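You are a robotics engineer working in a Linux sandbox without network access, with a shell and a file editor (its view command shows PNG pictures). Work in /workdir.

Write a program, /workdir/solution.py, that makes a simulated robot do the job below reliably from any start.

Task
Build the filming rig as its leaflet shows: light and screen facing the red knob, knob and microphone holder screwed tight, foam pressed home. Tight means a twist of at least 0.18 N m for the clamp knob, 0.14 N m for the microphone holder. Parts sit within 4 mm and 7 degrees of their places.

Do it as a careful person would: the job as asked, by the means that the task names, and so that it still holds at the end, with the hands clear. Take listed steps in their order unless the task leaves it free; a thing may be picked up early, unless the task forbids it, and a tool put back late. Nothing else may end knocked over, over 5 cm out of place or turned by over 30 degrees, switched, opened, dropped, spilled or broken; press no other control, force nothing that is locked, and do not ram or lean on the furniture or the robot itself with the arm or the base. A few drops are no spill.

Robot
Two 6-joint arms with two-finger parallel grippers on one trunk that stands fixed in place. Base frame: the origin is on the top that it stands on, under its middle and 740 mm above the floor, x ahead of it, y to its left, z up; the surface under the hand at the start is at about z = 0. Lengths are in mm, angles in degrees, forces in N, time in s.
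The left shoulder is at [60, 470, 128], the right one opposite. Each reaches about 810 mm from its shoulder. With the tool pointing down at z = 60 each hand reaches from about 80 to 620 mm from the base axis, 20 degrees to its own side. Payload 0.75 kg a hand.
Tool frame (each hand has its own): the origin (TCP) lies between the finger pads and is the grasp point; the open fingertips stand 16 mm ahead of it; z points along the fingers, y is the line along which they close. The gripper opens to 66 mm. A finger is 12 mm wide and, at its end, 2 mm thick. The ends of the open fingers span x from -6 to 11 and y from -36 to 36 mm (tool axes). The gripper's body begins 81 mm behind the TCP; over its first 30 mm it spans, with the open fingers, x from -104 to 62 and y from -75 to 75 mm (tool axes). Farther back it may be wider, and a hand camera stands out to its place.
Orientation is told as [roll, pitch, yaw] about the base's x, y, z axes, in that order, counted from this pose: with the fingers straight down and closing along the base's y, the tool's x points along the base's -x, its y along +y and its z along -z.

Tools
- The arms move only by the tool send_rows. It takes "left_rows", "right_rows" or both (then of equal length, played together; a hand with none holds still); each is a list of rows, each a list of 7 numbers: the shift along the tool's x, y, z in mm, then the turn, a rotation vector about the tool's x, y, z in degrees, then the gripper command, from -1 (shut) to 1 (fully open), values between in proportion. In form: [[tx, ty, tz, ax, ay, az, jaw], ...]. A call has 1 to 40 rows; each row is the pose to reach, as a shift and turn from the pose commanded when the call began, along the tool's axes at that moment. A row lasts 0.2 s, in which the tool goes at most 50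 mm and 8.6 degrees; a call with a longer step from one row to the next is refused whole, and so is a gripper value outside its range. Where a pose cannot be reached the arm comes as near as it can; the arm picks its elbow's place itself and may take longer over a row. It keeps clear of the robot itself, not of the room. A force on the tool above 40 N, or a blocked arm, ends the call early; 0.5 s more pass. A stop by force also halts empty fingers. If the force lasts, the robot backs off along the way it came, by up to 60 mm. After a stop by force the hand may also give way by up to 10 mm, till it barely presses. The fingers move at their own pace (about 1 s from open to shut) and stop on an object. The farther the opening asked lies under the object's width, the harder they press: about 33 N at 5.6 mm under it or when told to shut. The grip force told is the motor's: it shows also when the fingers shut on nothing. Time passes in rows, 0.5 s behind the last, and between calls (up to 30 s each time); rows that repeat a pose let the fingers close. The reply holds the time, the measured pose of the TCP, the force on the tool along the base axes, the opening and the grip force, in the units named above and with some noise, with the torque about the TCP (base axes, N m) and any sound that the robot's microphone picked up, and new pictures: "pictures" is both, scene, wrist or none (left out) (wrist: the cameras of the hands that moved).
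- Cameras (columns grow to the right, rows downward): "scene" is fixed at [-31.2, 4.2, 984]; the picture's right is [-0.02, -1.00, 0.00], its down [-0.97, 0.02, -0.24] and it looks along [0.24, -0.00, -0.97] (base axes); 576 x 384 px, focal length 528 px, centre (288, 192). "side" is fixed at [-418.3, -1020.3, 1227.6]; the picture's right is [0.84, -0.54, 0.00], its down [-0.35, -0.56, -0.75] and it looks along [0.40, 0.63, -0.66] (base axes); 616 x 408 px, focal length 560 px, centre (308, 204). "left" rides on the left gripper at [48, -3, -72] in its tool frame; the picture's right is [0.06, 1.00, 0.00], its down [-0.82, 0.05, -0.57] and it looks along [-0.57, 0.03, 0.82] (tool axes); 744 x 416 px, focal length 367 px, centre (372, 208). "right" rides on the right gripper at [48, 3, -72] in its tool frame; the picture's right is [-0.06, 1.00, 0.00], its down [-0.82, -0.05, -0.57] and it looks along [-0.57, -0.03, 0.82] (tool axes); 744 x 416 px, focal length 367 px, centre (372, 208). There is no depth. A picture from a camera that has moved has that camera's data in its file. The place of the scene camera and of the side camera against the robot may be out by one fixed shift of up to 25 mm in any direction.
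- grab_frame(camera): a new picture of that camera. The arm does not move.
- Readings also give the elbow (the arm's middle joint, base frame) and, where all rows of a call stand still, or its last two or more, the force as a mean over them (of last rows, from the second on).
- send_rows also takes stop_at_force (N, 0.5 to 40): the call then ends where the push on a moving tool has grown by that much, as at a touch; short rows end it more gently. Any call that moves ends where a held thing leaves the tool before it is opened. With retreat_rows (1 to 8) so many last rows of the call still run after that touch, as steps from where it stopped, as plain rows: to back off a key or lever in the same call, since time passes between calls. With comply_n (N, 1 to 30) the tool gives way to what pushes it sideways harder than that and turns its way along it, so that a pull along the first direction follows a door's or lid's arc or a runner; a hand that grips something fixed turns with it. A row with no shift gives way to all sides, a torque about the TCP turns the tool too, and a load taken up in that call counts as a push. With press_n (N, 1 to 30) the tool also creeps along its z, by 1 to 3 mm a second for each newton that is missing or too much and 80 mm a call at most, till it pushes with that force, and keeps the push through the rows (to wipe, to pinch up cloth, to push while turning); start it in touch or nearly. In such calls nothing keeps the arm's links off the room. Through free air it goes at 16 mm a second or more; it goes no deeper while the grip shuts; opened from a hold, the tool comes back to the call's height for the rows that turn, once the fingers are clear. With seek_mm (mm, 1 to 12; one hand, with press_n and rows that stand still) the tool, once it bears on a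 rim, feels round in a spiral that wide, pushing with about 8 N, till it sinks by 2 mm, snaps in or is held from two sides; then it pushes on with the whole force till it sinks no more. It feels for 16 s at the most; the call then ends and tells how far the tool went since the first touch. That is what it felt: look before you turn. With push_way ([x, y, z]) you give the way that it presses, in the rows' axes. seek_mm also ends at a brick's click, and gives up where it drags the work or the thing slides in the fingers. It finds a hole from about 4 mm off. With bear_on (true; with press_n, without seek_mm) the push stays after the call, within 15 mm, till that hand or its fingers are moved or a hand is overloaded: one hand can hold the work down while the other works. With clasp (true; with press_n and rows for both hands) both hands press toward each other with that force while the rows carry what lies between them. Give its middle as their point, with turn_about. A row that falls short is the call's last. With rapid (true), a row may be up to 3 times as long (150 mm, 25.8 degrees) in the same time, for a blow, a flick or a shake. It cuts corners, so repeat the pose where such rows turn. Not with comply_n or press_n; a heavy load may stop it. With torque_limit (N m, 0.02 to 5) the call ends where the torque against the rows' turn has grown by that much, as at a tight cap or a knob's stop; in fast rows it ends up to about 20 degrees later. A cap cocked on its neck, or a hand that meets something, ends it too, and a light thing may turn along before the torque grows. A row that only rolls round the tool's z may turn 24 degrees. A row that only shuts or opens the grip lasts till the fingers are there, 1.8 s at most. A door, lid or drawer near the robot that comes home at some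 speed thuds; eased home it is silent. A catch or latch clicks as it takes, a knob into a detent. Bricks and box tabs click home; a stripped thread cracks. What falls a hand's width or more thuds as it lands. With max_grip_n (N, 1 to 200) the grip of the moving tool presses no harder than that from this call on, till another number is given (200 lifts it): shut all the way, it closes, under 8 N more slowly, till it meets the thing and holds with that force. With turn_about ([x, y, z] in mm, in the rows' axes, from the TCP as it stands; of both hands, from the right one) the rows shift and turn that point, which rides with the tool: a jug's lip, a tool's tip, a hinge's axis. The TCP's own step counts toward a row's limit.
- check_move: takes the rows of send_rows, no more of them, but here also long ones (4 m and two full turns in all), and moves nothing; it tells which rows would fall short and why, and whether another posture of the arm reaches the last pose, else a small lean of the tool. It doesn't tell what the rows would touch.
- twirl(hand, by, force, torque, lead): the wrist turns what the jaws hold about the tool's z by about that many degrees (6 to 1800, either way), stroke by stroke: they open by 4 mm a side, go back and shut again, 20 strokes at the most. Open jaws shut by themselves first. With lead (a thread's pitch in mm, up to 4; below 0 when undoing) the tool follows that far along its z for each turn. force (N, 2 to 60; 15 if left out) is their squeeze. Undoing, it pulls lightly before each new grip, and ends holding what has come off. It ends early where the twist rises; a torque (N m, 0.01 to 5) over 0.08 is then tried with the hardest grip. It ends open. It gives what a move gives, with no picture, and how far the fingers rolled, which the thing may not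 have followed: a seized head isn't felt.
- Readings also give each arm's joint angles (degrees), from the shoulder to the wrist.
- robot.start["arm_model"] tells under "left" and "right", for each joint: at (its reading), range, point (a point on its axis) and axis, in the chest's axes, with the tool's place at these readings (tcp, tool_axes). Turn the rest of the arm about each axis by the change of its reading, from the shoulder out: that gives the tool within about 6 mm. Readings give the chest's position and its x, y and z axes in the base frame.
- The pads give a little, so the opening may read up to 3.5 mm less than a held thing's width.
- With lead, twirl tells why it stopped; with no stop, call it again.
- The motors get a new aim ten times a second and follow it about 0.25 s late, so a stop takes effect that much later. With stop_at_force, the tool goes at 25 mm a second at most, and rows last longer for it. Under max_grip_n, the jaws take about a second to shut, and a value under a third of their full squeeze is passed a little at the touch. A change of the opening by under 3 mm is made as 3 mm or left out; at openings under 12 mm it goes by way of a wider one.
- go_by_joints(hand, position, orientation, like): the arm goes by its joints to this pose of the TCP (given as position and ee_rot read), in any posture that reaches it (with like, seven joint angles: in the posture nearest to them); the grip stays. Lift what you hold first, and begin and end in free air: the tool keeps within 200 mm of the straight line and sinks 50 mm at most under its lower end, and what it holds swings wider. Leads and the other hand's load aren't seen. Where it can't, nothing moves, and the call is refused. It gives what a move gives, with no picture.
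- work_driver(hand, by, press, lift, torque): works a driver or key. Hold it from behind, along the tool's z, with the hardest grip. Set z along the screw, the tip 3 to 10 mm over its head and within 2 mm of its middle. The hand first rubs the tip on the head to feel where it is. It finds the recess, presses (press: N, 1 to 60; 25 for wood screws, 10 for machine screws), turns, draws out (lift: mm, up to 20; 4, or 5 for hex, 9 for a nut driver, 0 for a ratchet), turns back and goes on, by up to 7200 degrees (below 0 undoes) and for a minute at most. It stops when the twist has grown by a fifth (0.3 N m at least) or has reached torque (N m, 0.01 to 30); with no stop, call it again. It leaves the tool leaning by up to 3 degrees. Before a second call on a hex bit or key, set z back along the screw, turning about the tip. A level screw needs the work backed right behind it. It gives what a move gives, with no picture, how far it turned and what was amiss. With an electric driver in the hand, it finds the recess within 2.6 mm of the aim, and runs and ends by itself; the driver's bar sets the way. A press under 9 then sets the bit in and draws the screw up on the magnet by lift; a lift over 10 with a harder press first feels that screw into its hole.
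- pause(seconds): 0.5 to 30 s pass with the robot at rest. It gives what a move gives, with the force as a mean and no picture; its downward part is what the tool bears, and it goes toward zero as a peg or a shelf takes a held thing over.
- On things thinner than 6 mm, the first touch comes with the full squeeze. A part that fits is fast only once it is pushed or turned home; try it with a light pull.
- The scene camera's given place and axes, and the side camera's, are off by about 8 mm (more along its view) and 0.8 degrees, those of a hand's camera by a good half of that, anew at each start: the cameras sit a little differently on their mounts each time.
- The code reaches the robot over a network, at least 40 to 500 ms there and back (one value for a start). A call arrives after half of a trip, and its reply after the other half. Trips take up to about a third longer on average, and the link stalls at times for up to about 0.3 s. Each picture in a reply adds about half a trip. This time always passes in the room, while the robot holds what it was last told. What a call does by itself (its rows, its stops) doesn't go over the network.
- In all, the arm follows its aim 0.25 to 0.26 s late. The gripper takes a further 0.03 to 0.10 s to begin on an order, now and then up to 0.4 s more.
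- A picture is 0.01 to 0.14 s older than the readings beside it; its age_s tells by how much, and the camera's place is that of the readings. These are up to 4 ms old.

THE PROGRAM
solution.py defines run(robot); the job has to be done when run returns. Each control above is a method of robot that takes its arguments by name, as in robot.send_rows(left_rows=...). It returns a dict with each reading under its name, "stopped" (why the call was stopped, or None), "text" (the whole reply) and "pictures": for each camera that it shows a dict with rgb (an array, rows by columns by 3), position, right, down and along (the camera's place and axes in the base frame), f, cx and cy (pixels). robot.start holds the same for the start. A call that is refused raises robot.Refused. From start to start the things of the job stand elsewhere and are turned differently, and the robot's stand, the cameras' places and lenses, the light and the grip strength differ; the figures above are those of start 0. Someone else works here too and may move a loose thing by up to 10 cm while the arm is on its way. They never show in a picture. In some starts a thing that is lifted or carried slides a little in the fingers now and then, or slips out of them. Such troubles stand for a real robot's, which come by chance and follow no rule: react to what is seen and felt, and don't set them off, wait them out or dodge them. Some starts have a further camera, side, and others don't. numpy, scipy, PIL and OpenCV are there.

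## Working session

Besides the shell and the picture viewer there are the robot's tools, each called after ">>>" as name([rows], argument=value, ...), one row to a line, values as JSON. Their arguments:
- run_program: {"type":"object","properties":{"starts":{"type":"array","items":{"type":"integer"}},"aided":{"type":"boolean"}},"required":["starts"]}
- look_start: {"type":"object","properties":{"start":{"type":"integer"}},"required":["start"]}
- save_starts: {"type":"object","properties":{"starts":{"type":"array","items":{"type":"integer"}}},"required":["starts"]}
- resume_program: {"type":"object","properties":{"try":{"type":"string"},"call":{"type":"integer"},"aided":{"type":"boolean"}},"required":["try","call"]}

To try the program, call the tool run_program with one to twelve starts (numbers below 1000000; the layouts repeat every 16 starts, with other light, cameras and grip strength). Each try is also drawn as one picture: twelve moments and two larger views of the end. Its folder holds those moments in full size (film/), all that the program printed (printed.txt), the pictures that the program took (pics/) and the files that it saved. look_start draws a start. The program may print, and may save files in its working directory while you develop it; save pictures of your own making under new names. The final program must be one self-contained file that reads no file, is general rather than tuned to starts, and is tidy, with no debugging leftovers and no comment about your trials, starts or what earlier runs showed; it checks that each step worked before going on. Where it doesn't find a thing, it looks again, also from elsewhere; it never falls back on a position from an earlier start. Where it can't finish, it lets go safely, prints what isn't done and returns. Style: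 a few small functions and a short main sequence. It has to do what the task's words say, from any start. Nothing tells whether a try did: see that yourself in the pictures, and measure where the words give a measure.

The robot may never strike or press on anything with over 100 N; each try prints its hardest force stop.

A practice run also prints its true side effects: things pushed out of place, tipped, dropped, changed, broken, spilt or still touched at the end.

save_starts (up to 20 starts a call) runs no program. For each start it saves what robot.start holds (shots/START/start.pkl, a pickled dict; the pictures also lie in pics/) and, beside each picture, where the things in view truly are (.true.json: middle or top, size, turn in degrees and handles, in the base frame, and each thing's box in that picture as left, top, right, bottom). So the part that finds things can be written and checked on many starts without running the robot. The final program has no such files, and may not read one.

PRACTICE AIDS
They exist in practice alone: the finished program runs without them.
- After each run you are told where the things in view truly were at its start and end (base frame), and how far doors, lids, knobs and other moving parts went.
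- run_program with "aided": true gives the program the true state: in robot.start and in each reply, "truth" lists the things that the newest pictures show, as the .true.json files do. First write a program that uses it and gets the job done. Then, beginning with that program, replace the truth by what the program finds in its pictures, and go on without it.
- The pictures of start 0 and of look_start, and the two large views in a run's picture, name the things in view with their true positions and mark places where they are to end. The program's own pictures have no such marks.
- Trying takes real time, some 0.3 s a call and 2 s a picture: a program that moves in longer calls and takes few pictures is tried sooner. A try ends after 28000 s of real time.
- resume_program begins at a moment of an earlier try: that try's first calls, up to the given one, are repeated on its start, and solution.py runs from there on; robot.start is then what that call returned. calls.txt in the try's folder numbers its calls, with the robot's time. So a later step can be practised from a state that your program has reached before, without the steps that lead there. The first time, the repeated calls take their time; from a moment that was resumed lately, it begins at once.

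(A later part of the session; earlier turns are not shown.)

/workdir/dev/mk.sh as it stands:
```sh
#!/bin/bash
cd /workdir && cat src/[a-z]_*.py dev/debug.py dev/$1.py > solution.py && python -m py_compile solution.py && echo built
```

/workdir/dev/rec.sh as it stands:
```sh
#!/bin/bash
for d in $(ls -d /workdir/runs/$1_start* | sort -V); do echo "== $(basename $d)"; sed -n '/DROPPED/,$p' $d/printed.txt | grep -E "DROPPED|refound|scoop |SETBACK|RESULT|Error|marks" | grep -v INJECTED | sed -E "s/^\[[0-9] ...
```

```bash
cd /workdir && cat src/i_handle.py src/j_rig.py 
```

```text
# ---------------------------------------------------------------- fine moves

def settle(hand, goal, point, way, within):
    """Comes at a tool pose again and again from the same side, till a point of the tool is on its line."""
    arm, q = hand.arm, hand.joints_for(goal)
    if spare_range(q) < -4:
        raise NoWay(f"the {hand.name} hand can't reach that far")
    back = hand.joints_for(shift(-10 * way) @ goal) - q
    sides = np.sign(back - [0, 0.12, 0.06, 0, 0, 0])
    back += sides * [0.8, 0.7, 0.9, 1, 1, 1]
    path = q + np.outer((0.6, 1, 1, 0.5, 0.2, 0.07, 0, 0), back) + lead(q, np.outer([1] * 3 + [-1] * 5, sides))
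    trim = arm.trim * (np.abs(q - arm.settled_at)[:5].max() < 12)
    for k in range(10):
        arm.must(arm.send(path + trim))
        miss = apply(hand.pose(), point) - apply(goal, point)
        trim = trim + (1 if norm(miss) > 2.2 else 0.5) * (q - arm.q)
        if norm(np.cross(miss, way)) < within * (1 + 0.1 * k) and abs(miss @ way) < 3:
            break
        if np.abs(trim).max() > 3:
            log("held back", q, arm.q, trim, told(arm.reply), arm.force)  # DEV
            raise Setback(f"something holds the {hand.name} hand back")
    log("  settle", k + 1, miss, trim)  # DEV
    arm.settled_at, arm.trim = q, trim


def slide(hand, move, step=4.0, roll=0.0, **options):
    """Shifts the tool straight and rolls it, in rows of so many mm or degrees, keeping the lead that its aim has."""
    arm, start = hand.arm, hand.pose()
    shares = np.r_[np.linspace(0, 1, int(max(norm(move), abs(roll)) / step) + 2)[1:], 1]
    q = hand.joints_for(np.array([shift(share * move) @ start for share in shares]))
    return arm.send(arm.aim + wrap(q - arm.q) + np.outer(shares * roll, ROLL), **options)


def push_down(hand, force, **options):
    return hand.arm.send([hand.arm.aim] * 12, press_n=force, push_way=(-hand.pose()[2, :3]).tolist(), **options)


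def sink(hand, depth, lag):
    """Lowers the tool by depth, or till it bears on something and stays lag behind its aim; tells what is missing."""
    top, gone, sunk, forces = hand.pose()[2, 3], 0, 0, [hand.arm.force[2]]
    while sunk < depth and gone - sunk < lag and forces[-1] - np.median(forces) < lag + 3:
        hand.arm.must(slide(hand, -2.5 * Z, 1.3))
        gone, sunk = gone + 2.5, top - hand.pose()[2, 3]
        forces.append(hand.arm.force[2])
    log("  sink", depth, gone, sunk, np.round(forces), told(hand.arm.reply))  # DEV
    if gone - sunk > 2:
        slide(hand, (gone - sunk - 1) * Z)
    return depth - sunk


def draw_back(hand, move, speed=12):
    postures = hand.joints_for(np.array([shift(share * move) @ hand.pose() for share in (0.3, 0.6, 1)]))
    hand.arm.follow(np.clip(hand.arm.q + wrap(postures - hand.arm.q), *JOINT_RANGE + [[-4], [4]]), speed)


# ---------------------------------------------------------------- taking and letting go

def play(thing):
    """By about how many degrees a thing may tip against the pads; the phone's faces lie flat on them."""
    return 0.4 if thing.name == "phone" else 1.5


def look_at_load(scene, thing, cameras):
    """Measures anew how a thing sits in the fingers."""
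    tip = 0.27 * play(thing)
    shares = scene.measure(thing, cameras, (1.7, 0.37 * tip, 1.7, tip, 4, tip), thing.parent.pose())
    if shares.get(thing, 0) < MATCH:
        raise Lost(thing)
    return shares


def approach(scene, hand, thing, grasp, opening):
    """Brings the tool to its pose on a thing, looking again on the way."""
    travel(scene, hand, hand.joints_for(thing.pose() @ grasp.pose @ shift(-BACK_OFF * Z)), opening)
    spread = np.array((3, 3, 0, 0, 0, 4)) * (thing.parent is scene.table)
    for k in range(4):
        if scene.measure(thing, [hand.camera], spread, shift(thing.centre())).get(thing, k) < (0.8 if k else 1) * MATCH:
            raise Lost(thing)
        goal = thing.pose() @ grasp.pose
        if k and norm((inv(goal) @ hand.pose())[:2, 3]) < 1 + 0.4 * k:
            break
        settle(hand, goal @ shift(-stand_off(thing, grasp) * Z), 0 * Z, goal[:3, 2], 1.0)
    hand.arm.must(slide(hand, goal[:3, 3] - hand.pose()[:3, 3]))
    log("at grasp", untwist(inv(thing.pose() @ grasp.pose) @ hand.pose()), hand.arm.force)  # DEV


def take_hold(hand, thing, grasp):
    """Shuts the fingers on a thing, which centres it between them."""
    hand.arm.grip(grasp.width - FOAM_SQUEEZE if thing.name == "foam" else 0)
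    log("gripped", thing.name, hand.arm.gap, grasp.width, hand.arm.squeeze)  # DEV
    if not 0.4 * grasp.width < hand.arm.gap < grasp.width + 9:
        hand.arm.grip(min(grasp.width + 14, WIDEST))
        draw_back(hand, -BACK_OFF * hand.pose()[:3, 2])
        raise Lost(thing)
    thing.attach(hand)
    thing.loosen((1, 5, 1, 5, 3, 5), hand.pose())
    points, closing = apply(grasp.pose, [(0, 0, 8), (114, 0, 8), (0, 0, 122)]), thing.local[1, :3]
    thing.tell(np.c_[np.tile(closing, (3, 1)), np.radians(np.cross(points, closing))],
               -apply(thing.local, points)[:, 1], (0.35, 2 * play(thing), 2 * play(thing)))


def let_go(scene, hand):
    hand.arm.grip(min(hand.arm.gap + 16, WIDEST))
    draw_back(hand, -BACK_OFF * hand.pose()[:3, 2], 16)
    scene.jolt()


def pick(scene, hand, thing, grasp):
    """Takes a thing from where it lies, or from the other hand."""
    other = scene.other(hand)
    handed = thing.parent is other
    if not handed:
        park(scene, other)
    approach(scene, hand, thing, grasp, min(grasp.width + 14, WIDEST))
    take_hold(hand, thing, grasp)
    if handed:
        let_go(scene, other)
        park(scene, other)
    else:
        draw_back(hand, LIFT * Z)
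        scene.jolt()
    look_at_load(scene, thing, [hand.camera])
    log("lifted", untwist(thing.local @ grasp.pose), hand.arm.gap)  # DEV


def scoop_up(scene, phone):
    """Takes a phone that has fallen over by an edge that stands free."""
    grasps = scoops()
    holds = best_holds(scene, phone, phone.pose(), 2 * LIFT, itertools.product(scene.hands, grasps))
    if not holds:
        raise Lost(phone, "seems to lie too flat to be taken")
    hand, grasp = min(holds, key=lambda hold: holds[hold][0])
    log("scoop", hand.name, len(holds), holds[hand, grasp][0], untwist(grasp.pose), grasp.width)  # DEV
    park(scene, scene.other(hand))
    approach(scene, hand, phone, grasp, grasp.width + 12)
    hand.arm.grip(0)
    log("scooped", hand.arm.gap, hand.arm.force)  # DEV
    phone.put(hand, inv(grasps[grasp].pose), (3, 0.4, 3, 0.5, 5, 0.5), hand.pose())
    draw_back(hand, 2 * LIFT * Z)
    scene.jolt(4)
    look_at_load(scene, phone, [hand.camera])
    log("lifted", untwist(phone.local @ grasps[grasp].pose), hand.arm.gap)  # DEV


def set_down(scene, hand, thing, pose):
    """Lowers the load onto the table, by feel."""
    travel(scene, hand, hand.joints_for(shift(LIFT * Z) @ pose @ inv(thing.local)))
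    height = LIFT
    with contextlib.suppress(Lost):
        look_at_load(scene, thing, [hand.camera])
        height = 8
    settle(hand, shift(height * Z) @ pose @ inv(thing.local), 0 * Z, -Z, 3)
    sink(hand, height + 3, 6)
    thing.attach(scene.table)
    let_go(scene, hand)
    thing.put(scene.table, shift(*(thing.pose() - pose)[:2, 3], 0) @ pose, (3, 3, 0.2, 0, 0, 3))


# ---------------------------------------------------------------- fitting parts to the rig

REGRIP_GAP, STROKE_TORQUE = 58, 0.13


def root_of(scene, seat):
    return scene.board if seat.host == "board" else scene.base


def place_of(scene, seat):
    """The pose in which a part is to sit, given how the part that takes it stands."""
    place = root_of(scene, seat).pose() @ seat.pose
    if seat.host not in SEATS:
        return place
    leaning = scene.things[seat.host].pose() @ inv(SEATS[seat.host].pose) @ seat.pose
    return shift(*apply(leaning - place, seat.entry * Z)[:2], 0) @ place


def misfit(thing, place):
    """How far a thing is beside a pose and above it, and by what angle it is off."""
    off = untwist(inv(place) @ thing.pose())
    return norm(off[:2]), off[2], norm(off[3:]) if thing.name not in ROUND_PARTS else angle_between(thing.pose()[:3, 2], Z)


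def need(root, shares):
    """Makes sure that base or board, or something on it, was just seen."""
    if max(shares.get(part, 0) for part in root.family()) < MATCH:
        raise Lost(root)


def line_up(scene, hand, thing, seat, cameras):
    """Brings the load straight over its seat, just clear of what takes it."""
    for k in range(6):
        need(root_of(scene, seat), look_at_load(scene, thing, cameras))
        place = place_of(scene, seat)
        beside, _, angle = misfit(thing, place)
        log("hover", untwist(inv(place) @ thing.pose()), "in hand", untwist(thing.local))  # DEV
        if k and beside < 0.6 + 0.15 * k and angle < 1.5:
            return
        settle(hand, shift((seat.entry + 6) * Z) @ place @ inv(thing.local), thing.local[:3, 3], -Z, 0.5)


def watches(scene, hand, thing, place):
    """Takes the other hand to one spot after another from which it sees the load go to a place."""
    stages = [(pose, hand.body(hand.joints_for(pose @ inv(thing.local) @ shift(-back * Z))))
              for pose, back in ((thing.pose(), 0), (place, 0), (place, BACK_OFF))]
    for camera in vantages(scene, scene.other(hand), thing, stages):
        with contextlib.suppress(Lost):
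            yield look_at_load(scene, thing, [camera])


def insert(scene, hand, thing, seat):
    """Lowers the load into a seat while the other hand watches. Caught on the cradle's low lip, it aims farther back."""
    place, cameras = place_of(scene, seat), [scene.other(hand).camera, hand.camera]
    travel(scene, hand, hand.joints_for(shift((seat.entry + 20) * Z) @ place @ inv(thing.local)))
    watch = watches(scene, hand, thing, place)
    for lag, seek in (6.5, False), (9, True), (12, False), (9, True):
        if not seek:
            next(watch, None)
        if misfit(thing, place)[1] > seat.entry:
            line_up(scene, hand, thing, seat, cameras)
        if sink(hand, misfit(thing, place)[1] - seat.rest - 1.2, lag) > 0.4 * (seat.entry - seat.rest) and seek:
            push_down(hand, 5, seek_mm=3)
        scene.jolt()
        look_at_load(scene, thing, cameras)
        beside, above, _ = misfit(thing, place_of(scene, seat))
        log("lowered", untwist(inv(place_of(scene, seat)) @ thing.pose()), "in hand", untwist(thing.local))  # DEV
        if beside < 8 and above < 0.7 * seat.rest + 0.3 * seat.entry + 0.7:
            thing.attach(root_of(scene, seat))
            return let_go(scene, hand)
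        on_lip = seat.host == "cradle" and above < seat.entry - 7
        seat = seat._replace(pose=seat.pose @ shift(1.5 * on_lip * Y))
        if seek or on_lip or beside > 4 or above > seat.entry - 7:
            draw_back(hand, (seat.entry + 12 - above) * Z)
            hand.arm.reset_aim()
    raise Setback(f"the {thing.name} doesn't go in")


def leave(scene, hand, thing, pose):
    """Puts the load down on the board or the table."""
    if thing.name in STORED and ground(scene, pose[None, :3, 3]):
        insert(scene, hand, thing, STORED[thing.name]._replace(pose=inv(scene.board.pose()) @ pose))
    else:
        set_down(scene, hand, thing, pose)


def put_aside(scene, thing):
    """Frees the hand that holds a part; it goes back on the board if it can."""
    park(scene, scene.other(thing.parent))
    for rests in [], RESTS[thing.name][:1], RESTS[thing.name]:
        stops = [stop for pose in stopovers(scene, thing, rests)
                 for stop in best_holds(scene, thing, pose, LIFT, present_hold(thing)).values()]
        if stops:
            return leave(scene, thing.parent, thing, min(stops, key=first)[1])
    raise Setback(f"there is no safe place to put the {thing.name} down")


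def bring(scene, thing):
    """Carries out a plan to put a part on the rig; it stops short where the part sits wrong in the fingers."""
    legs, pose, seat = plan_legs(scene, thing), thing.pose(), SEATS[thing.name]
    likeness = inv(scene.base.pose() @ seat.pose) @ legs[-1].end
    for hand, grasp, start, end in legs:
        log("leg", hand.name, untwist(grasp.pose), end[:3, 3])  # DEV
        if thing.parent is not hand:
            grasp.cost += 1
            thing.rebase(inv(pose) @ start)
            pick(scene, hand, thing, grasp)
        if norm(untwist(thing.local @ grasp.pose)) > 12:
            return
        pose = end
        if end is legs[-1].end:
            thing.rebase(inv(likeness))
            insert(scene, hand, thing, seat)
        elif end[2, 3] < 50:
            leave(scene, hand, thing, end)
        else:
            travel(scene, hand, hand.joints_for(end @ inv(thing.local)))
            look_at_load(scene, thing, [hand.camera])


def sights(scene, thing):
    """Yields cameras to look at a part with: first where the hands are, then from better places."""
    yield [hand.camera for hand in scene.hands]
    for hand in sorted(scene.hands, key=lambda hand: norm(hand.pose()[:3, 3] - thing.centre())):
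        park(scene, scene.other(hand))
        for camera in vantages(scene, hand, thing, [(thing.pose(), scene.other(hand).body())]):
            yield [camera]


def inspect(scene, thing):
    """Measures how a part sits on the rig; tells what misfit does."""
    seen = False
    for cameras in sights(scene, thing):
        seen |= scene.measure(thing, cameras, (1.5, 1.5, 2, 1.5, 1.5, 1.5)).get(thing, 0) >= MATCH
        doubt = np.sqrt(np.diag(thing.belief.cov)[thing.terms])
        log("inspect", thing.name, untwist(inv(place_of(scene, SEATS[thing.name])) @ thing.pose()), doubt)  # DEV
        if seen and doubt[:3].max() < 0.9:
            break
    if not seen:
        raise Lost(thing)
    return misfit(thing, place_of(scene, SEATS[thing.name]))


def widest_roll(scene, hand, thing, grasp):
    """For a hand that stands over a thing: a merit, and the widest range in which its last joint can roll."""
    room, angles = Room(scene, hand, [thing], []), np.arange(-150, 151, 10)
    postures = hand.joints_for(np.array([thing.pose() @ grasp.pose @ shift(-back * Z) for back in (0, BACK_OFF)]))
    postures[:, 5] = 0
    free = np.all([room.clearance(q + np.outer(angles, ROLL), REGRIP_GAP) > 3 for q in postures], 0)
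    runs = [[angle for angle, _ in run] for fine, run in itertools.groupby(zip(angles, free), lambda a: a[1]) if fine]
    run = max(runs, key=len, default=[0])
    low, high = run[0] + 10, run[-1] - 10
    return (high - low) * np.clip(spare_range(postures).min() + 3, 0, 20), low, high


def bears(hand, torque):
    """Turns on degree by degree; tells whether what the fingers hold resists with well over the torque."""
    twists = []
    while len(twists) < 14 and sum(twist > torque + 0.12 for twist in twists) < 2:
        hand.arm.must(slide(hand, 0 * Z, 1.1, 1))
        twists.append(-hand.arm.torque @ hand.pose()[:3, 2])
    log("  nips", np.array(twists), hand.arm.squeeze)  # DEV
    return max(twists) > torque + 0.09


def stroke(hand, angle, torque):
    """Grips and turns clockwise, if by an angle at all; tells whether the thing has come to a firm stop."""
    hand.arm.grip(0)
    slide(hand, -1.5 * Z)
    free = angle and not slide(hand, -Z * angle / 360, 7, angle, torque_limit=STROKE_TORQUE)["stopped"]
    log("stroke", hand.arm.gap, hand.arm.q[5], hand.arm.torque[2], hand.arm.force, hand.pose()[2, 3])  # DEV
    return not free and bears(hand, torque)


def screw(scene, thing):
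    """Turns a part down its thread, stroke by stroke, till it is found tight in two grips running."""
    seat, grasp, tight = SEATS[thing.name], grasps_of(thing)[0], 0
    thing.put(scene.base, shift(*seat.pose[:2, 3], thing.local[2, 3]), (0.4, 0.4, 1, 1, 1, 0))
    (merit, low, high), hand = max(((widest_roll(scene, hand, thing, grasp), hand) for hand in scene.hands), key=first)
    log("screw", hand.name, merit, low, high)  # DEV
    if merit <= 0:
        raise Setback(f"no hand has room to turn the {thing.name}")
    grasp = Grasp(grasp.pose @ turn(Z * (low - hand.joints_for(thing.pose() @ grasp.pose)[5])), grasp.width, 0)
    park(scene, scene.other(hand))
    approach(scene, hand, thing, grasp, REGRIP_GAP)
    for _ in range(int(4000 / (high - low)) + 2):
        tight = (tight + 1) * stroke(hand, 0 if tight else high - low, TIGHT[thing.name])
        if tight == 2 or hand.arm.gap < 0.7 * grasp.width:
            break
        hand.arm.grip(REGRIP_GAP)
        hand.arm.must(slide(hand, 2 * Z, 7.5, low - hand.arm.q[5]))
        scene.jolt(1)
        need(scene.base, scene.measure(thing, [hand.camera], (0, 0, 1, 0.3, 0.3, 0)))
        log("  height", misfit(thing, place_of(scene, seat))[1], untwist(scene.base.pose()))  # DEV
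        settle(hand, place_of(scene, seat) @ grasp.pose @ shift(-3 * Z), 0 * Z, -Z, 0.8)
    let_go(scene, hand)
    thing.fast = tight == 2 and inspect(scene, thing)[1] < 2


def press(scene, thing):
    """Presses the foam down on the microphone with the shut fingers, harder and harder till it snaps home."""
    touches = pinches(44 * Z, Y, fan(Y, (0, 10, -10, 20, -20, 35, -35), 8), 0, 0)
    holds = best_holds(scene, thing, place_of(scene, SEATS[thing.name]), LIFT, itertools.product(scene.hands, touches))
    if not holds:
        raise Setback(f"no hand has room to press the {thing.name}")
    (hand, touch), (_, place) = min(holds.items(), key=lambda hold: hold[1][0])
    log("press with", hand.name, untwist(touch.pose))  # DEV
    place = shift(apply(thing.pose() - place, 44 * Z)) @ place
    park(scene, scene.other(hand))
    approach(scene, hand, thing, Grasp(inv(thing.pose()) @ place @ touch.pose, 0, 0), 0)
    for force in 10, 17, 23, 29:
        reply = push_down(hand, force)
        log("press", force, untwist(inv(place @ touch.pose) @ hand.pose()), hand.arm.force, told(hand.arm.reply))  # DEV
        if "snap" in reply["text"] or reply["stopped"]:
            break
    pressed = "snap" in reply["text"] or hand.arm.force[2] > 28
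    slide(hand, 35 * Z)
    hand.arm.reset_aim()
    draw_back(hand, 30 * Z)
    scene.jolt()
    thing.fast = pressed and inspect(scene, thing)[1] < 2.5
```

```bash
cd /workdir && cat src/k_job.py; cat dev/r1.py
```

```text
# ---------------------------------------------------------------- the job

def on_rig(scene, thing):
    """Whether a look shows the part in its place, at least loosely."""
    seat = SEATS[thing.name]
    if thing.parent in scene.hands or misfit(thing, place_of(scene, seat))[0] > 12:
        return False
    thing.attach(scene.base)
    beside, above, angle = inspect(scene, thing)
    askew = norm(apply(thing.pose() - place_of(scene, seat), thing.middle)[:2])
    return beside < 3 and above < seat.rest + 3 and (angle < 12 if seat.rest else angle < 5.5 and askew < 2.8)


def install(scene, thing):
    """Takes the next step toward having a part fast in its place; tells whether it is fast now."""
    for needed in scene.base, scene.board if thing.parent is scene.board else thing:
        if not needed.parent:
            find_again(scene, needed)
    if thing.name == "phone" and thing.parent is scene.table and abs(thing.pose()[2, 1]) > 0.7:
        scoop_up(scene, thing)
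    elif not on_rig(scene, thing):
        bring(scene, thing)
    elif thing.name in TIGHT:
        screw(scene, thing)
    elif thing.name == "foam":
        press(scene, thing)
    else:
        thing.fast = True
    return thing.fast


def recover(scene, setback, start_over):
    """Gets the hands free after a setback and looks for what is lost; to start over, it also puts their load down."""
    scene.jolt(4)
    lost = [setback.thing] if isinstance(setback, Lost) else []
    for hand in scene.hands:
        for thing in scene.loads(hand) if hand.arm.gap < 1.5 or hand.arm.squeeze < 1 else ():
            thing.put(scene.table, shift(*thing.centre()[:2], 0), np.zeros(6))
            lost = [thing]
        if not scene.loads(hand) and hand.arm.opening < hand.arm.gap + 3:
            hand.arm.grip(min(hand.arm.gap + 16, WIDEST))
        if Room(scene, hand).clearance(hand.arm.q) < 15:
            draw_back(hand, 40 * (Z if scene.loads(hand) else -hand.pose()[:3, 2]))
        hand.arm.reset_aim()
    for thing in lost:
        if thing.parent not in scene.hands:
            find_again(scene, thing)
    for thing in scene.loads(*scene.hands) if start_over else ():
        put_aside(scene, thing)


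def persist(scene, step, tries):
    """Takes a step again and again, through setbacks, till it tells of success or the tries are used up."""
    setbacks, failed = [], False
    for _ in range(tries):
        try:
            if failed:
                recover(scene, setbacks[-1], len(setbacks) % 3 == 0)
            failed = False
            if step():
                return True
        except Setback as setback:
            print(f"Setback: {setback}.")
            log("SETBACK", setback)  # DEV
            setbacks, failed = setbacks + [setback], True
    return False


def build(scene, thing):
    return thing.fast or persist(scene, lambda: install(scene, thing), 16)


def still_fast(scene, name):
    """Looks whether the later work has left in its place a part that nothing but its weight holds."""
    thing = scene.things[name]
    with contextlib.suppress(Setback):
        thing.fast = on_rig(scene, thing)
    return thing.fast


def stand_clear(scene):
    """Puts down what the hands still hold and takes them out of the way."""
    for thing in scene.loads(*scene.hands):
        put_aside(scene, thing)
    for hand in scene.hands:
        park(scene, hand)
    return True


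def run(robot):
    scene = Scene(robot)
    parts = [scene.things[name] for name in SEATS]
    persist(scene, lambda: take_stock(scene), 3)
    for _ in range(2):
        if not all(build(scene, part) for part in parts) or all(still_fast(scene, name) for name in ("ring", "phone")):
            break
    persist(scene, lambda: stand_clear(scene), 3)
    undone = [part.name for part in parts if not part.fast]
    print(f"Not done: {', '.join(undone)}." if undone else "The rig is built.")
def run(robot):
    robot=Spy(robot)
    try:
        scene,D=restore(robot)
        if not D:
            persist(scene,lambda:take_stock(scene),3);errors(scene)
        for name in SEATS:
            thing=scene.things[name]
            if thing.fast: continue
            checkpoint(scene,name)
            ok=build(scene,thing)
            errors(scene);log('RESULT',name,ok)
            if not ok or name==LAST: break
        checkpoint(scene,'end')
        if ok and LAST=='foam': log('RECHECK',[still_fast(scene,n) for n in ("ring","phone")])
        persist(scene,lambda:stand_clear(scene),3)
        for c in scene.cameras: scene.study(scene.take(c))
        verdict()
    except Exception: flush();traceback.print_exc(file=__import__('sys').stdout)
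    flush();print(time.process_time());print(' '*3000)
LAST='foam'
```

```bash
cd /workdir && dev/mk.sh r3
```

```text
built
```

>>> run_program(starts=[101,121,124,27], aided=true)

```text
start 101: the program ran to its end; ended at 995 s after 399 calls; force stops 0; side effects: none; picture: runs/044_start101/film.png
truly, at the start (base frame, mm): filming rig base middle [244.0, -46.0, 22.0], turned -17.0 degrees; square post middle [395.0, 157.0, 60.0], turned -76.0 degrees; ring light middle [510.0, 236.0, 104.0], turned -76.0 degrees; phone cradle middle [335.0, -429.0, 17.0], turned 73.0 degrees; phone middle [446.0, 220.0, 47.0], turned -76.0 degrees; microphone middle [209.0, 176.0, 45.0], turned -174.0 degrees; clamp knob middle [199.0, -340.0, 13.0], turned -170.0 degrees; microphone holder middle [445.0, -130.0, 14.0], turned 45.0 degrees; foam cover middle [431.0, -383.0, 21.0], turned -78.0 degrees; parts board middle [446.0, 220.0, 20.0], turned -76.0 degrees; leaflet middle [618.0, -175.0, 133.0], turned -90.0 degrees
truly, at the end (base frame, mm): filming rig base middle [244.0, -46.0, 22.0], turned -16.0 degrees; square post middle [229.0, 8.0, 64.0], turned -106.0 degrees; ring light middle [229.0, 8.0, 175.0], turned -16.0 degrees; phone cradle middle [207.0, -66.0, 33.0], turned -17.0 degrees; phone middle [215.0, -39.0, 57.0], turned -16.0 degrees; microphone middle [209.0, 176.0, 45.0], turned -174.0 degrees; clamp knob middle [201.0, -88.0, 35.0], turned 123.0 degrees; microphone holder middle [445.0, -130.0, 14.0], turned 45.0 degrees; foam cover middle [431.0, -383.0, 21.0], turned -78.0 degrees; label feeder middle [260.0, 808.0, 38.0], turned -90.0 degrees; parts board middle [448.0, 221.0, 20.0], turned -77.0 degrees

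start 121: the program ran to its end; ended at 1293 s after 470 calls; force stops 0; side effects: none; picture: runs/044_start121/film.png
truly, at the start (base frame, mm): filming rig base middle [352.0, -18.0, 22.0], turned -96.0 degrees; square post middle [384.0, 221.0, 60.0], turned -105.0 degrees; ring light middle [523.0, 236.0, 104.0], turned -105.0 degrees; phone cradle middle [180.0, -127.0, 17.0], turned -162.0 degrees; phone middle [460.0, 253.0, 47.0], turned -105.0 degrees; microphone middle [511.0, 70.0, 45.0], turned 65.0 degrees; clamp knob middle [281.0, -371.0, 13.0], turned 63.0 degrees; microphone holder middle [308.0, -427.0, 14.0], turned 179.0 degrees; foam cover middle [375.0, -250.0, 21.0], turned -118.0 degrees; parts board middle [460.0, 253.0, 20.0], turned -105.0 degrees; leaflet middle [608.0, -236.0, 133.0], turned -86.0 degrees
truly, at the end (base frame, mm): filming rig base middle [351.0, -18.0, 22.0], turned -96.0 degrees; square post middle [403.0, 6.0, 64.0], turned 84.0 degrees; ring light middle [402.0, 6.0, 175.0], turned -96.0 degrees; phone cradle middle [325.0, 15.0, 33.0], turned -96.0 degrees; phone middle [422.0, 265.0, 37.0], turned -105.0 degrees; microphone middle [511.0, 70.0, 45.0], turned 65.0 degrees; clamp knob middle [303.0, 17.0, 35.0], turned -86.0 degrees; microphone holder middle [308.0, -427.0, 14.0], turned 179.0 degrees; foam cover middle [375.0, -250.0, 21.0], turned -118.0 degrees; label feeder middle [260.0, 808.0, 38.0], turned -90.0 degrees; parts board middle [464.0, 253.0, 20.0], turned -104.0 degrees

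start 124: the program ran to its end; ended at 836 s after 389 calls; force stops 0; side effects: rig phone is still touched; picture: runs/044_start124/film.png
truly, at the start (base frame, mm): filming rig base middle [212.0, 21.0, 22.0], turned 79.0 degrees; square post middle [372.0, 209.0, 60.0], turned -105.0 degrees; ring light middle [511.0, 224.0, 104.0], turned -105.0 degrees; phone cradle middle [284.0, -207.0, 17.0], turned 74.0 degrees; phone middle [448.0, 241.0, 47.0], turned -105.0 degrees; microphone middle [402.0, 88.0, 45.0], turned -99.0 degrees; clamp knob middle [170.0, -260.0, 13.0], turned 158.0 degrees; microphone holder middle [386.0, -228.0, 14.0], turned -1.0 degrees; foam cover middle [123.0, -198.0, 21.0], turned -80.0 degrees; leaflet middle [560.0, -131.0, 133.0], turned -86.0 degrees; parts board middle [448.0, 241.0, 20.0], turned -105.0 degrees
truly, at the end (base frame, mm): filming rig base middle [212.0, 21.0, 22.0], turned 78.0 degrees; square post middle [159.0, 1.0, 64.0], turned -12.0 degrees; ring light middle [159.0, 1.0, 175.0], turned 78.0 degrees; phone cradle middle [234.0, -15.0, 33.0], turned 78.0 degrees; phone middle [465.0, 231.0, 99.0], turned -109.0 degrees; microphone middle [402.0, 88.0, 45.0], turned -99.0 degrees; clamp knob middle [257.0, -19.0, 35.0], turned 49.0 degrees; microphone holder middle [386.0, -228.0, 14.0], turned -1.0 degrees; foam cover middle [123.0, -198.0, 21.0], turned -80.0 degrees; parts board middle [449.0, 240.0, 20.0], turned -105.0 degrees; leaflet middle [560.0, -131.0, 133.0], turned -86.0 degrees

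start 27: the program ran to its end; ended at 998 s after 446 calls; force stops 0; side effects: none; picture: runs/044_start27/film.png
truly, at the start (base frame, mm): filming rig base middle [270.0, -80.0, 22.0], turned 18.0 degrees; square post middle [358.0, 242.0, 60.0], turned -123.0 degrees; ring light middle [495.0, 213.0, 104.0], turned -123.0 degrees; phone cradle middle [216.0, -286.0, 17.0], turned -36.0 degrees; phone middle [440.0, 248.0, 47.0], turned -123.0 degrees; microphone middle [212.0, 200.0, 45.0], turned 35.0 degrees; clamp knob middle [428.0, -313.0, 13.0], turned 176.0 degrees; microphone holder middle [336.0, -268.0, 14.0], turned 25.0 degrees; foam cover middle [417.0, -249.0, 21.0], turned -103.0 degrees; leaflet middle [585.0, -289.0, 133.0], turned -93.0 degrees; parts board middle [440.0, 248.0, 20.0], turned -123.0 degrees
truly, at the end (base frame, mm): filming rig base middle [270.0, -80.0, 22.0], turned 19.0 degrees; square post middle [227.0, -44.0, 64.0], turned 18.0 degrees; ring light middle [227.0, -44.0, 175.0], turned 18.0 degrees; phone cradle middle [251.0, -118.0, 33.0], turned 18.0 degrees; phone middle [243.0, -91.0, 57.0], turned 18.0 degrees; microphone middle [212.0, 200.0, 45.0], turned 35.0 degrees; clamp knob middle [258.0, -139.0, 35.0], turned 96.0 degrees; microphone holder middle [336.0, -268.0, 14.0], turned 25.0 degrees; foam cover middle [417.0, -249.0, 21.0], turned -103.0 degrees; parts board middle [439.0, 249.0, 20.0], turned -123.0 degrees; leaflet middle [585.0, -289.0, 133.0], turned -93.0 degrees; label feeder middle [260.0, 808.0, 38.0], turned -90.0 degrees
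```

```bash
cd /workdir && W=160 N=24 dev/rec.sh 044
```

```text
== 044_start27
DROPPED {'phone', 'centre': [423, 223, 47], 'yaw': -123, 'tilt': 0, 'foot_top_z': [12, 82]}
marks [-1, -5, -5, -9]
refound True [422.36 223.39  47.37] [-0. -0.  1.] [423, 223, 47]
RESULT phone True
[440 983s] RESULT phone True
== 044_start101
DROPPED {'phone', 'centre': [449, 215, 47], 'yaw': -75, 'tilt': 0, 'foot_top_z': [12, 82]}
marks [10, -8, -14, -18]
refound True [452.4  216.99  46.65] [-0.  0.  1.] [449, 215, 47]
RESULT phone True
[393 978s] RESULT phone True
== 044_start121
DROPPED {'phone', 'centre': [422, 265, 37], 'yaw': -105, 'tilt': 52, 'foot_top_z': [12, 62]}
marks [-4, -3, -4, -2]
refound True [357.6   73.96  16.93] [-0.1   0.99 -0.04] [422, 265, 37]
SETBACK the phone seems to lie too flat to be taken
marks [0, -11, -3, 8]
refound True [423.16 267.75  16.93] [-0.08  0.99  0.08] [422, 265, 37]
SETBACK the phone seems to lie too flat to be taken
marks [-4, -4, -4, -2]
refound True [361.37  72.38  17.77] [-0.01  1.   -0.01] [422, 265, 37]
SETBACK the phone seems to lie too flat to be taken
marks [-2, -6, -1, 5]
refound True [425.93 267.44  16.63] [0.  1.  0.1] [422, 265, 37]
SETBACK the phone seems to lie too flat to be taken
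marks [-1, -8, -10, 5]
refound True [423.93 273.3   14.05] [ 0.01  1.   -0.08] [422, 265, 37]
SETBACK the phone seems to lie too flat to be taken
marks [-2, -10, -8, 8]
refound False [422.28 268.32  16.5 ] [-0.  1. -0.] [422, 265, 37]
marks [-4, -19, -10, 13]
refound False [423.39 268.14  16.5 ] [-0.  1. -0.] [422, 265, 37]
SETBACK the phone seems to lie too flat to be taken
marks [-2, -6, -6, 0]
refound True [360.13  74.85  21.93] [-0.01  1.   -0.01] [422, 265, 37]
SETBACK the phone seems to lie too flat to be taken
[468 1285s] RESULT phone False
== 044_start124
DROPPED {'phone', 'centre': [472, 215, 38], 'yaw': -104, 'tilt': 77, 'foot_top_z': [26, 50]}
marks [-6, 4, -4, -6]
refound True [475.64 212.32  35.92] [-0.04 -0.98  0.21] [472, 215, 38]
scoop left 16 6.34 [-67.7   -3.    59.   -23.51  87.75  23.51] 17.0
SETBACK the phone can't be brought to its place from where it seems to be
SETBACK the phone can't be brought to its place from where it seems to be
SETBACK there is no safe place to put the phone down
SETBACK the phone can't be brought to its place from where it seems to be
SETBACK the phone can't be brought to its place from where it seems to be
SETBACK there is no safe place to put the phone down
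RESULT phone False
SETBACK there is no safe place to put the phone down
SETBACK there is no safe place to put the phone down
SETBACK there is no safe place to put the phone down
[380 828s] RESULT phone False
```

```bash
cd /workdir && sed -n '/DROPPED/,$p' runs/044_start124/printed.txt | grep -vE "spot|seat " | cut -c1-200 | head -40; ls runs/044_start121 | head -40; cat dev/off2.py; cat dev/debug.py | head -120
```

```text
[331 720s] DROPPED {'name': 'phone', 'centre': [472.0, 215.0, 38.0], 'size': [144.0, 9.0, 70.0], 'yaw': -104.0, 'tilt': 77, 'foot_top_z': [26.0, 50.0]}
[332 721s] CHECKPOINT phone
Setback: INJECTED phone gap 0.0.
[332 721s] SETBACK INJECTED phone gap 0.0
  pic 89 left base 1.00/61 boar 0.79/627 micr 0.93/102
  pic 90 left base 0.98/60 crad 0.96/118 boar 0.76/553 micr 0.96/52
  pic 91 left boar 0.83/537 micr 0.92/119
  pic 92 right base 1.00/38 boar 0.79/525 micr 0.98/117
  pic 93 right base 0.98/90 boar 0.80/541 micr 0.95/116
[354 784s] find phone 0.53 [439.76 213.81  33.68] [77.81 49.44 71.18]
  pic 89 left phon 1.00/165
  pic 90 left phon 0.86/102
  pic 91 left phon 0.82/108
  pic 92 right phon 0.74/120
  pic 93 right phon 0.94/120
  pic 94 scene phon 0.98/41
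[354 784s]   marks [-6, 4, -4, -6]
[354 784s] refound True [475.64 212.32  35.92] [-0.04 -0.98  0.21] [472.0, 215.0, 38.0]
[354 784s] scoop left 16 6.34 [-67.7   -3.    59.   -23.51  87.75  23.51] 17.0
  pic 96 left boar 0.85/81 hold 1.00/18 phon 0.95/91
[358 802s]   settle 2 [-0.67 -0.15 -0.33] [-0.01  0.04 -0.27 -0.42  0.24  0.  ]
  pic 97 left boar 0.98/68 phon 0.93/98
  trials 0.87 0.87 0.91 0.90
[360 804s]   settle 1 [ 0.57 -0.08  0.38] [-0.01  0.01 -0.19 -0.42  0.22 -0.06]
  pic 98 left boar 0.80/70 phon 0.91/110
  trials 0.88 0.90 0.85 0.84
[362 808s] at grasp [ 0.39  0.1   0.23 -0.16 -1.1  -1.1 ] [2.2 0.4 3.2]
[363 809s] scooped 18.5 [ 1.8  3.2 10.7]
  pic 99 left boar 0.68/216 phon 1.00/100
[365 812s] lifted [ 0.42  0.14 -2.38 -0.63  5.84  0.36] 8.5
[365 812s] plan phone 1 11 [inf inf inf] inf
Setback: the phone can't be brought to its place from where it seems to be.
[365 812s] SETBACK the phone can't be brought to its place from where it seems to be
[368 816s] plan phone 1 11 [inf inf inf] inf
Setback: the phone can't be brought to its place from where it seems to be.
[368 816s] SETBACK the phone can't be brought to its place from where it seems to be
Setback: there is no safe place to put the phone down.
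[371 819s] SETBACK there is no safe place to put the phone down
[374 821s] plan phone 1 11 [inf inf inf] inf
Setback: the phone can't be brought to its place from where it seems to be.
calls.txt
ck_203.pkl
ck_245.pkl
ck_284.pkl
ck_300.pkl
ck_45.pkl
ck_83.pkl
film
film.png
find_phone_318.pkl
find_phone_341.pkl
find_phone_359.pkl
find_phone_383.pkl
find_phone_401.pkl
find_phone_419.pkl
find_phone_449.pkl
find_phone_468.pkl
fits.pkl
pics
printed.txt
solution.py
v001.jpg
v002.jpg
v003.jpg
v004.jpg
v005.jpg
v007.jpg
v008.jpg
v009.jpg
v010.jpg
v011.jpg
v012.jpg
v013.jpg
v014.jpg
v015.jpg
v016.jpg
v017.jpg
v018.jpg
v019.jpg
v020.jpg
import glob
exec(''.join(open(f).read() for f in sorted(glob.glob('/workdir/src/[a-z]_*.py'))+['/workdir/dev/debug.py']))
Dev.draw=False
class Un(pickle.Unpickler):
    def persistent_load(s,n): return globals()[n]
def load(f):
    scene,thing,P,seats,truth=Un(open(f,'rb')).load();Dev.truth=truth;Dev.scene=scene
    for p in P: p.rgb=p.rgb.astype(np.float32)
    return scene,thing,P,seats

# ---------------------------------------------------------------- DEV
import pickle,os,time,json,traceback
np.set_printoptions(suppress=True,linewidth=220,precision=2)
TRUE={'filming rig base':'base','parts board':'board','leaflet':'leaflet','phone cradle':'cradle','clamp knob':'knob','microphone holder':'holder','square post':'post','ring light':'ring','phone':'phone','microphone':'microphone','foam cover':'foam'}
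class Dev: n=0;pic=None;marks=[];truth={};calls=0;t=0;draw=True;tag=''
def flush():
    for p,marks in Dev.pics.items():
        line=' '.join('%s %.2f/%d%s'%(n[:4],s,len(uv),'!%d'%su if su>16 else '') for n,(uv,g,s,su,T) in marks.items())
        print('  pic',getattr(p,'n',0),p.camera.name,line)
        if Dev.draw:
            im=np.ascontiguousarray(np.clip(255*(p.rgb/255)**0.8,0,255).astype(np.uint8)[...,::-1]);im=cv2.resize(im,None,fx=2,fy=2,interpolation=cv2.INTER_LINEAR)
            for n,(uv,g,s,su,T) in marks.items():
                for a,b in zip(uv,g): cv2.circle(im,tuple(np.round((a*2+.5)*16).astype(int)),18,(0,255,0) if b>.5 else (0,255,255) if b>0 else (0,0,255),-1,cv2.LINE_AA,4)
            cv2.imwrite('v%03d%s.jpg'%(getattr(p,'n',0),'s' if list(marks)==['ring'] and os.path.exists('v%03d.jpg'%getattr(p,'n',0)) else ''),im,[1,80])
            with open('fits.pkl','ab') as f: pickle.dump((getattr(p,'n',0),p.camera.name,float(p.rgb.sum(dtype=float)),p.f,marks),f)
    Dev.pics={}
Dev.pics={}
def note(picture,thing,points,good,share,surprise):
    Dev.pics.setdefault(picture,{})[thing.name]=(picture.project(points).astype(np.float32),good.astype(np.float16),share,surprise,inv(picture.camera.pose())@thing.pose())
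def noted(pictures,thing,trials):
    if len(trials)>1:
        own=max(trials,key=first)[1]
        for p in pictures:
            B=thing.belief;S=B.save();fit(p,thing,thing.solids,Dev.scene.blockers(p,thing));B.restore(S)
        flush();print('  trials',*['/'.join('%.2f'%s[thing] for s in t[1] if s) for t in trials])
    flush()
def log(*a): flush();print('[%d %.0fs]'%(Dev.calls,Dev.t),*[round(float(x),2) if isinstance(x,(float,np.floating)) else x for x in a])
class Spy:
    def __init__(s,r): s.r=r;s.start=r.start;s.Refused=r.Refused;s.tape=[];s.see(r.start)
    def see(s,o):
        for t in o.get('truth') or []:
            if t['name'] in TRUE: Dev.truth[TRUE[t['name']]]=t
        Dev.t=o.get('t',Dev.t)
    def __getattr__(s,k):
        def f(**kw):
            try: o=getattr(s.r,k)(**kw)
            except s.Refused as e: s.tape.append((k,kw,str(e)));raise
            s.see(o);Dev.calls+=1;s.tape.append((k,kw,o))
            if o.get('stopped'): log('STOP',k,o['stopped'][:110])
            if 'heard' in o.get('text',''): log('HEARD',told(o)[-60:])
            return o
        return f
_take=Scene.take
def take2(self,camera):
    Dev.scene=self;p=_take(self,camera);Dev.n+=1;p.n=Dev.n;return p
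Scene.take=take2
def true_pose(thing,t=None):
    t=t or Dev.truth[thing.name];R=turn(Z*t['yaw'])
    if thing.name=='leaflet': return shift(*t['centre'][:2],0)@R@shift(0,-96,1.5)@turn(X*-30.3)
    if t['tilt']>60: R=turn(Z*(t['yaw']+180))@turn(Y*t['tilt']);return shift(t['centre'])@R@shift(-thing.middle)
    return shift(*t['centre'][:2],t['foot_top_z'][0])@R@shift(-thing.middle*[1,1,0])
def checkpoint(scene,label,extra=None):
    B=scene.table.belief;F=B.frames
    D=dict(cov=B.cov,frames=[(F.index(f.parent) if f.parent else None,f.local,{k:v for k,v in f.__dict__.items() if k in('offsets','seen_at','fast')}) for f in F],arms=[(h.arm.aim,h.arm.opening) for h in scene.hands],label=label,extra=extra)
    o=scene.robot.pause(seconds=0.5);D['key']=(o['t'],o['left_position'],o['right_position'])
    for h in scene.hands: h.arm.read(o)
    D['calls']=Dev.calls;D['n']=Dev.n
    pickle.dump(D,open('ck_%d.pkl'%Dev.calls,'wb'));log('CHECKPOINT',label)
def restore(robot):
    import glob
    o=robot.start
    if o['t']==0: return Scene(robot),None
    for f in sorted(glob.glob('/workdir/runs/*/ck_*.pkl'),key=os.path.getmtime)[::-1]:
        D=pickle.load(open(f,'rb'))
        if abs(D['key'][0]-o['t'])<1.5 and norm(np.r_[D['key'][1],D['key'][2]]-np.r_[o['left_position'],o['right_position']])<2: break
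    else: raise Exception('no checkpoint %s'%o['t'])
    o['pictures']={n:dict(position=0*X,right=X,down=Y,along=Z) for n in ('scene','side')[:len(D['frames'])-18]};scene=Scene(robot)
    for n in SIDE: o['pictures'][n]=dict(f=367,cx=372,cy=208,rgb=np.zeros((416,744,3),np.uint8))
    B=scene.table.belief;F=B.frames;B.cov=D['cov'];assert len(F)==len(D['frames'])
    for fr,(p,l,x) in zip(F,D['frames']): fr.parent=None if p is None else F[p];fr.local=l;fr.__dict__.update(x)
    for n in list(SEATS)[:(list(SEATS)+['end']).index(D['label'])]: scene.things[n].fast=True
    for h,a in zip(scene.hands,D['arms']): h.arm.aim,h.arm.opening=a[:2]
    Dev.calls=D['calls'];Dev.n=D['n'];log('RESTORED',f,D['label']);return scene,D
def errors(scene):
    out=[]
    for t in scene.known():
        if t.name in Dev.truth and t.name!='leaflet': out.append('%s %s'%(t.name[:4],(t.centre()-Dev.truth[t.name]['centre']).round(0)))
    log('errors',*out)
def verdict():
    if 'base' not in Dev.truth: return
    b=Dev.truth['base'];B=inv(shift(*b['centre'][:2],0)@turn(Z*b['yaw']));out=[]
    for n,s in SEATS.items():
        t=Dev.truth.get(n)
        if t: out.append('%s %s t%.0f y%.0f'%(n[:4],(apply(B,t['centre'])-apply(s.pose,Thing(Belief(),n).middle)).round(0)+0,t['tilt'],0 if n in ROUND_PARTS else wrap(t['yaw']-b['yaw'],90 if n=='post' else 360)))
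    log('VERDICT',*out)
def told(o): return ' | '.join(l for l in o['text'].split('\n') if not l.startswith(('left_','right_','chest','t:','right joints','left joints')))
def jac(A):
    T=forward(A.q)[0];d=forward(A.q+0.01*np.eye(6))[0]
    return np.c_[(d[:,:3,3]-T[:3,3])/1000,np.radians(rotvec(d@inv(T)))]/np.radians(0.01)
def tau(A): return jac(A)@np.r_[A.force,A.torque]
```

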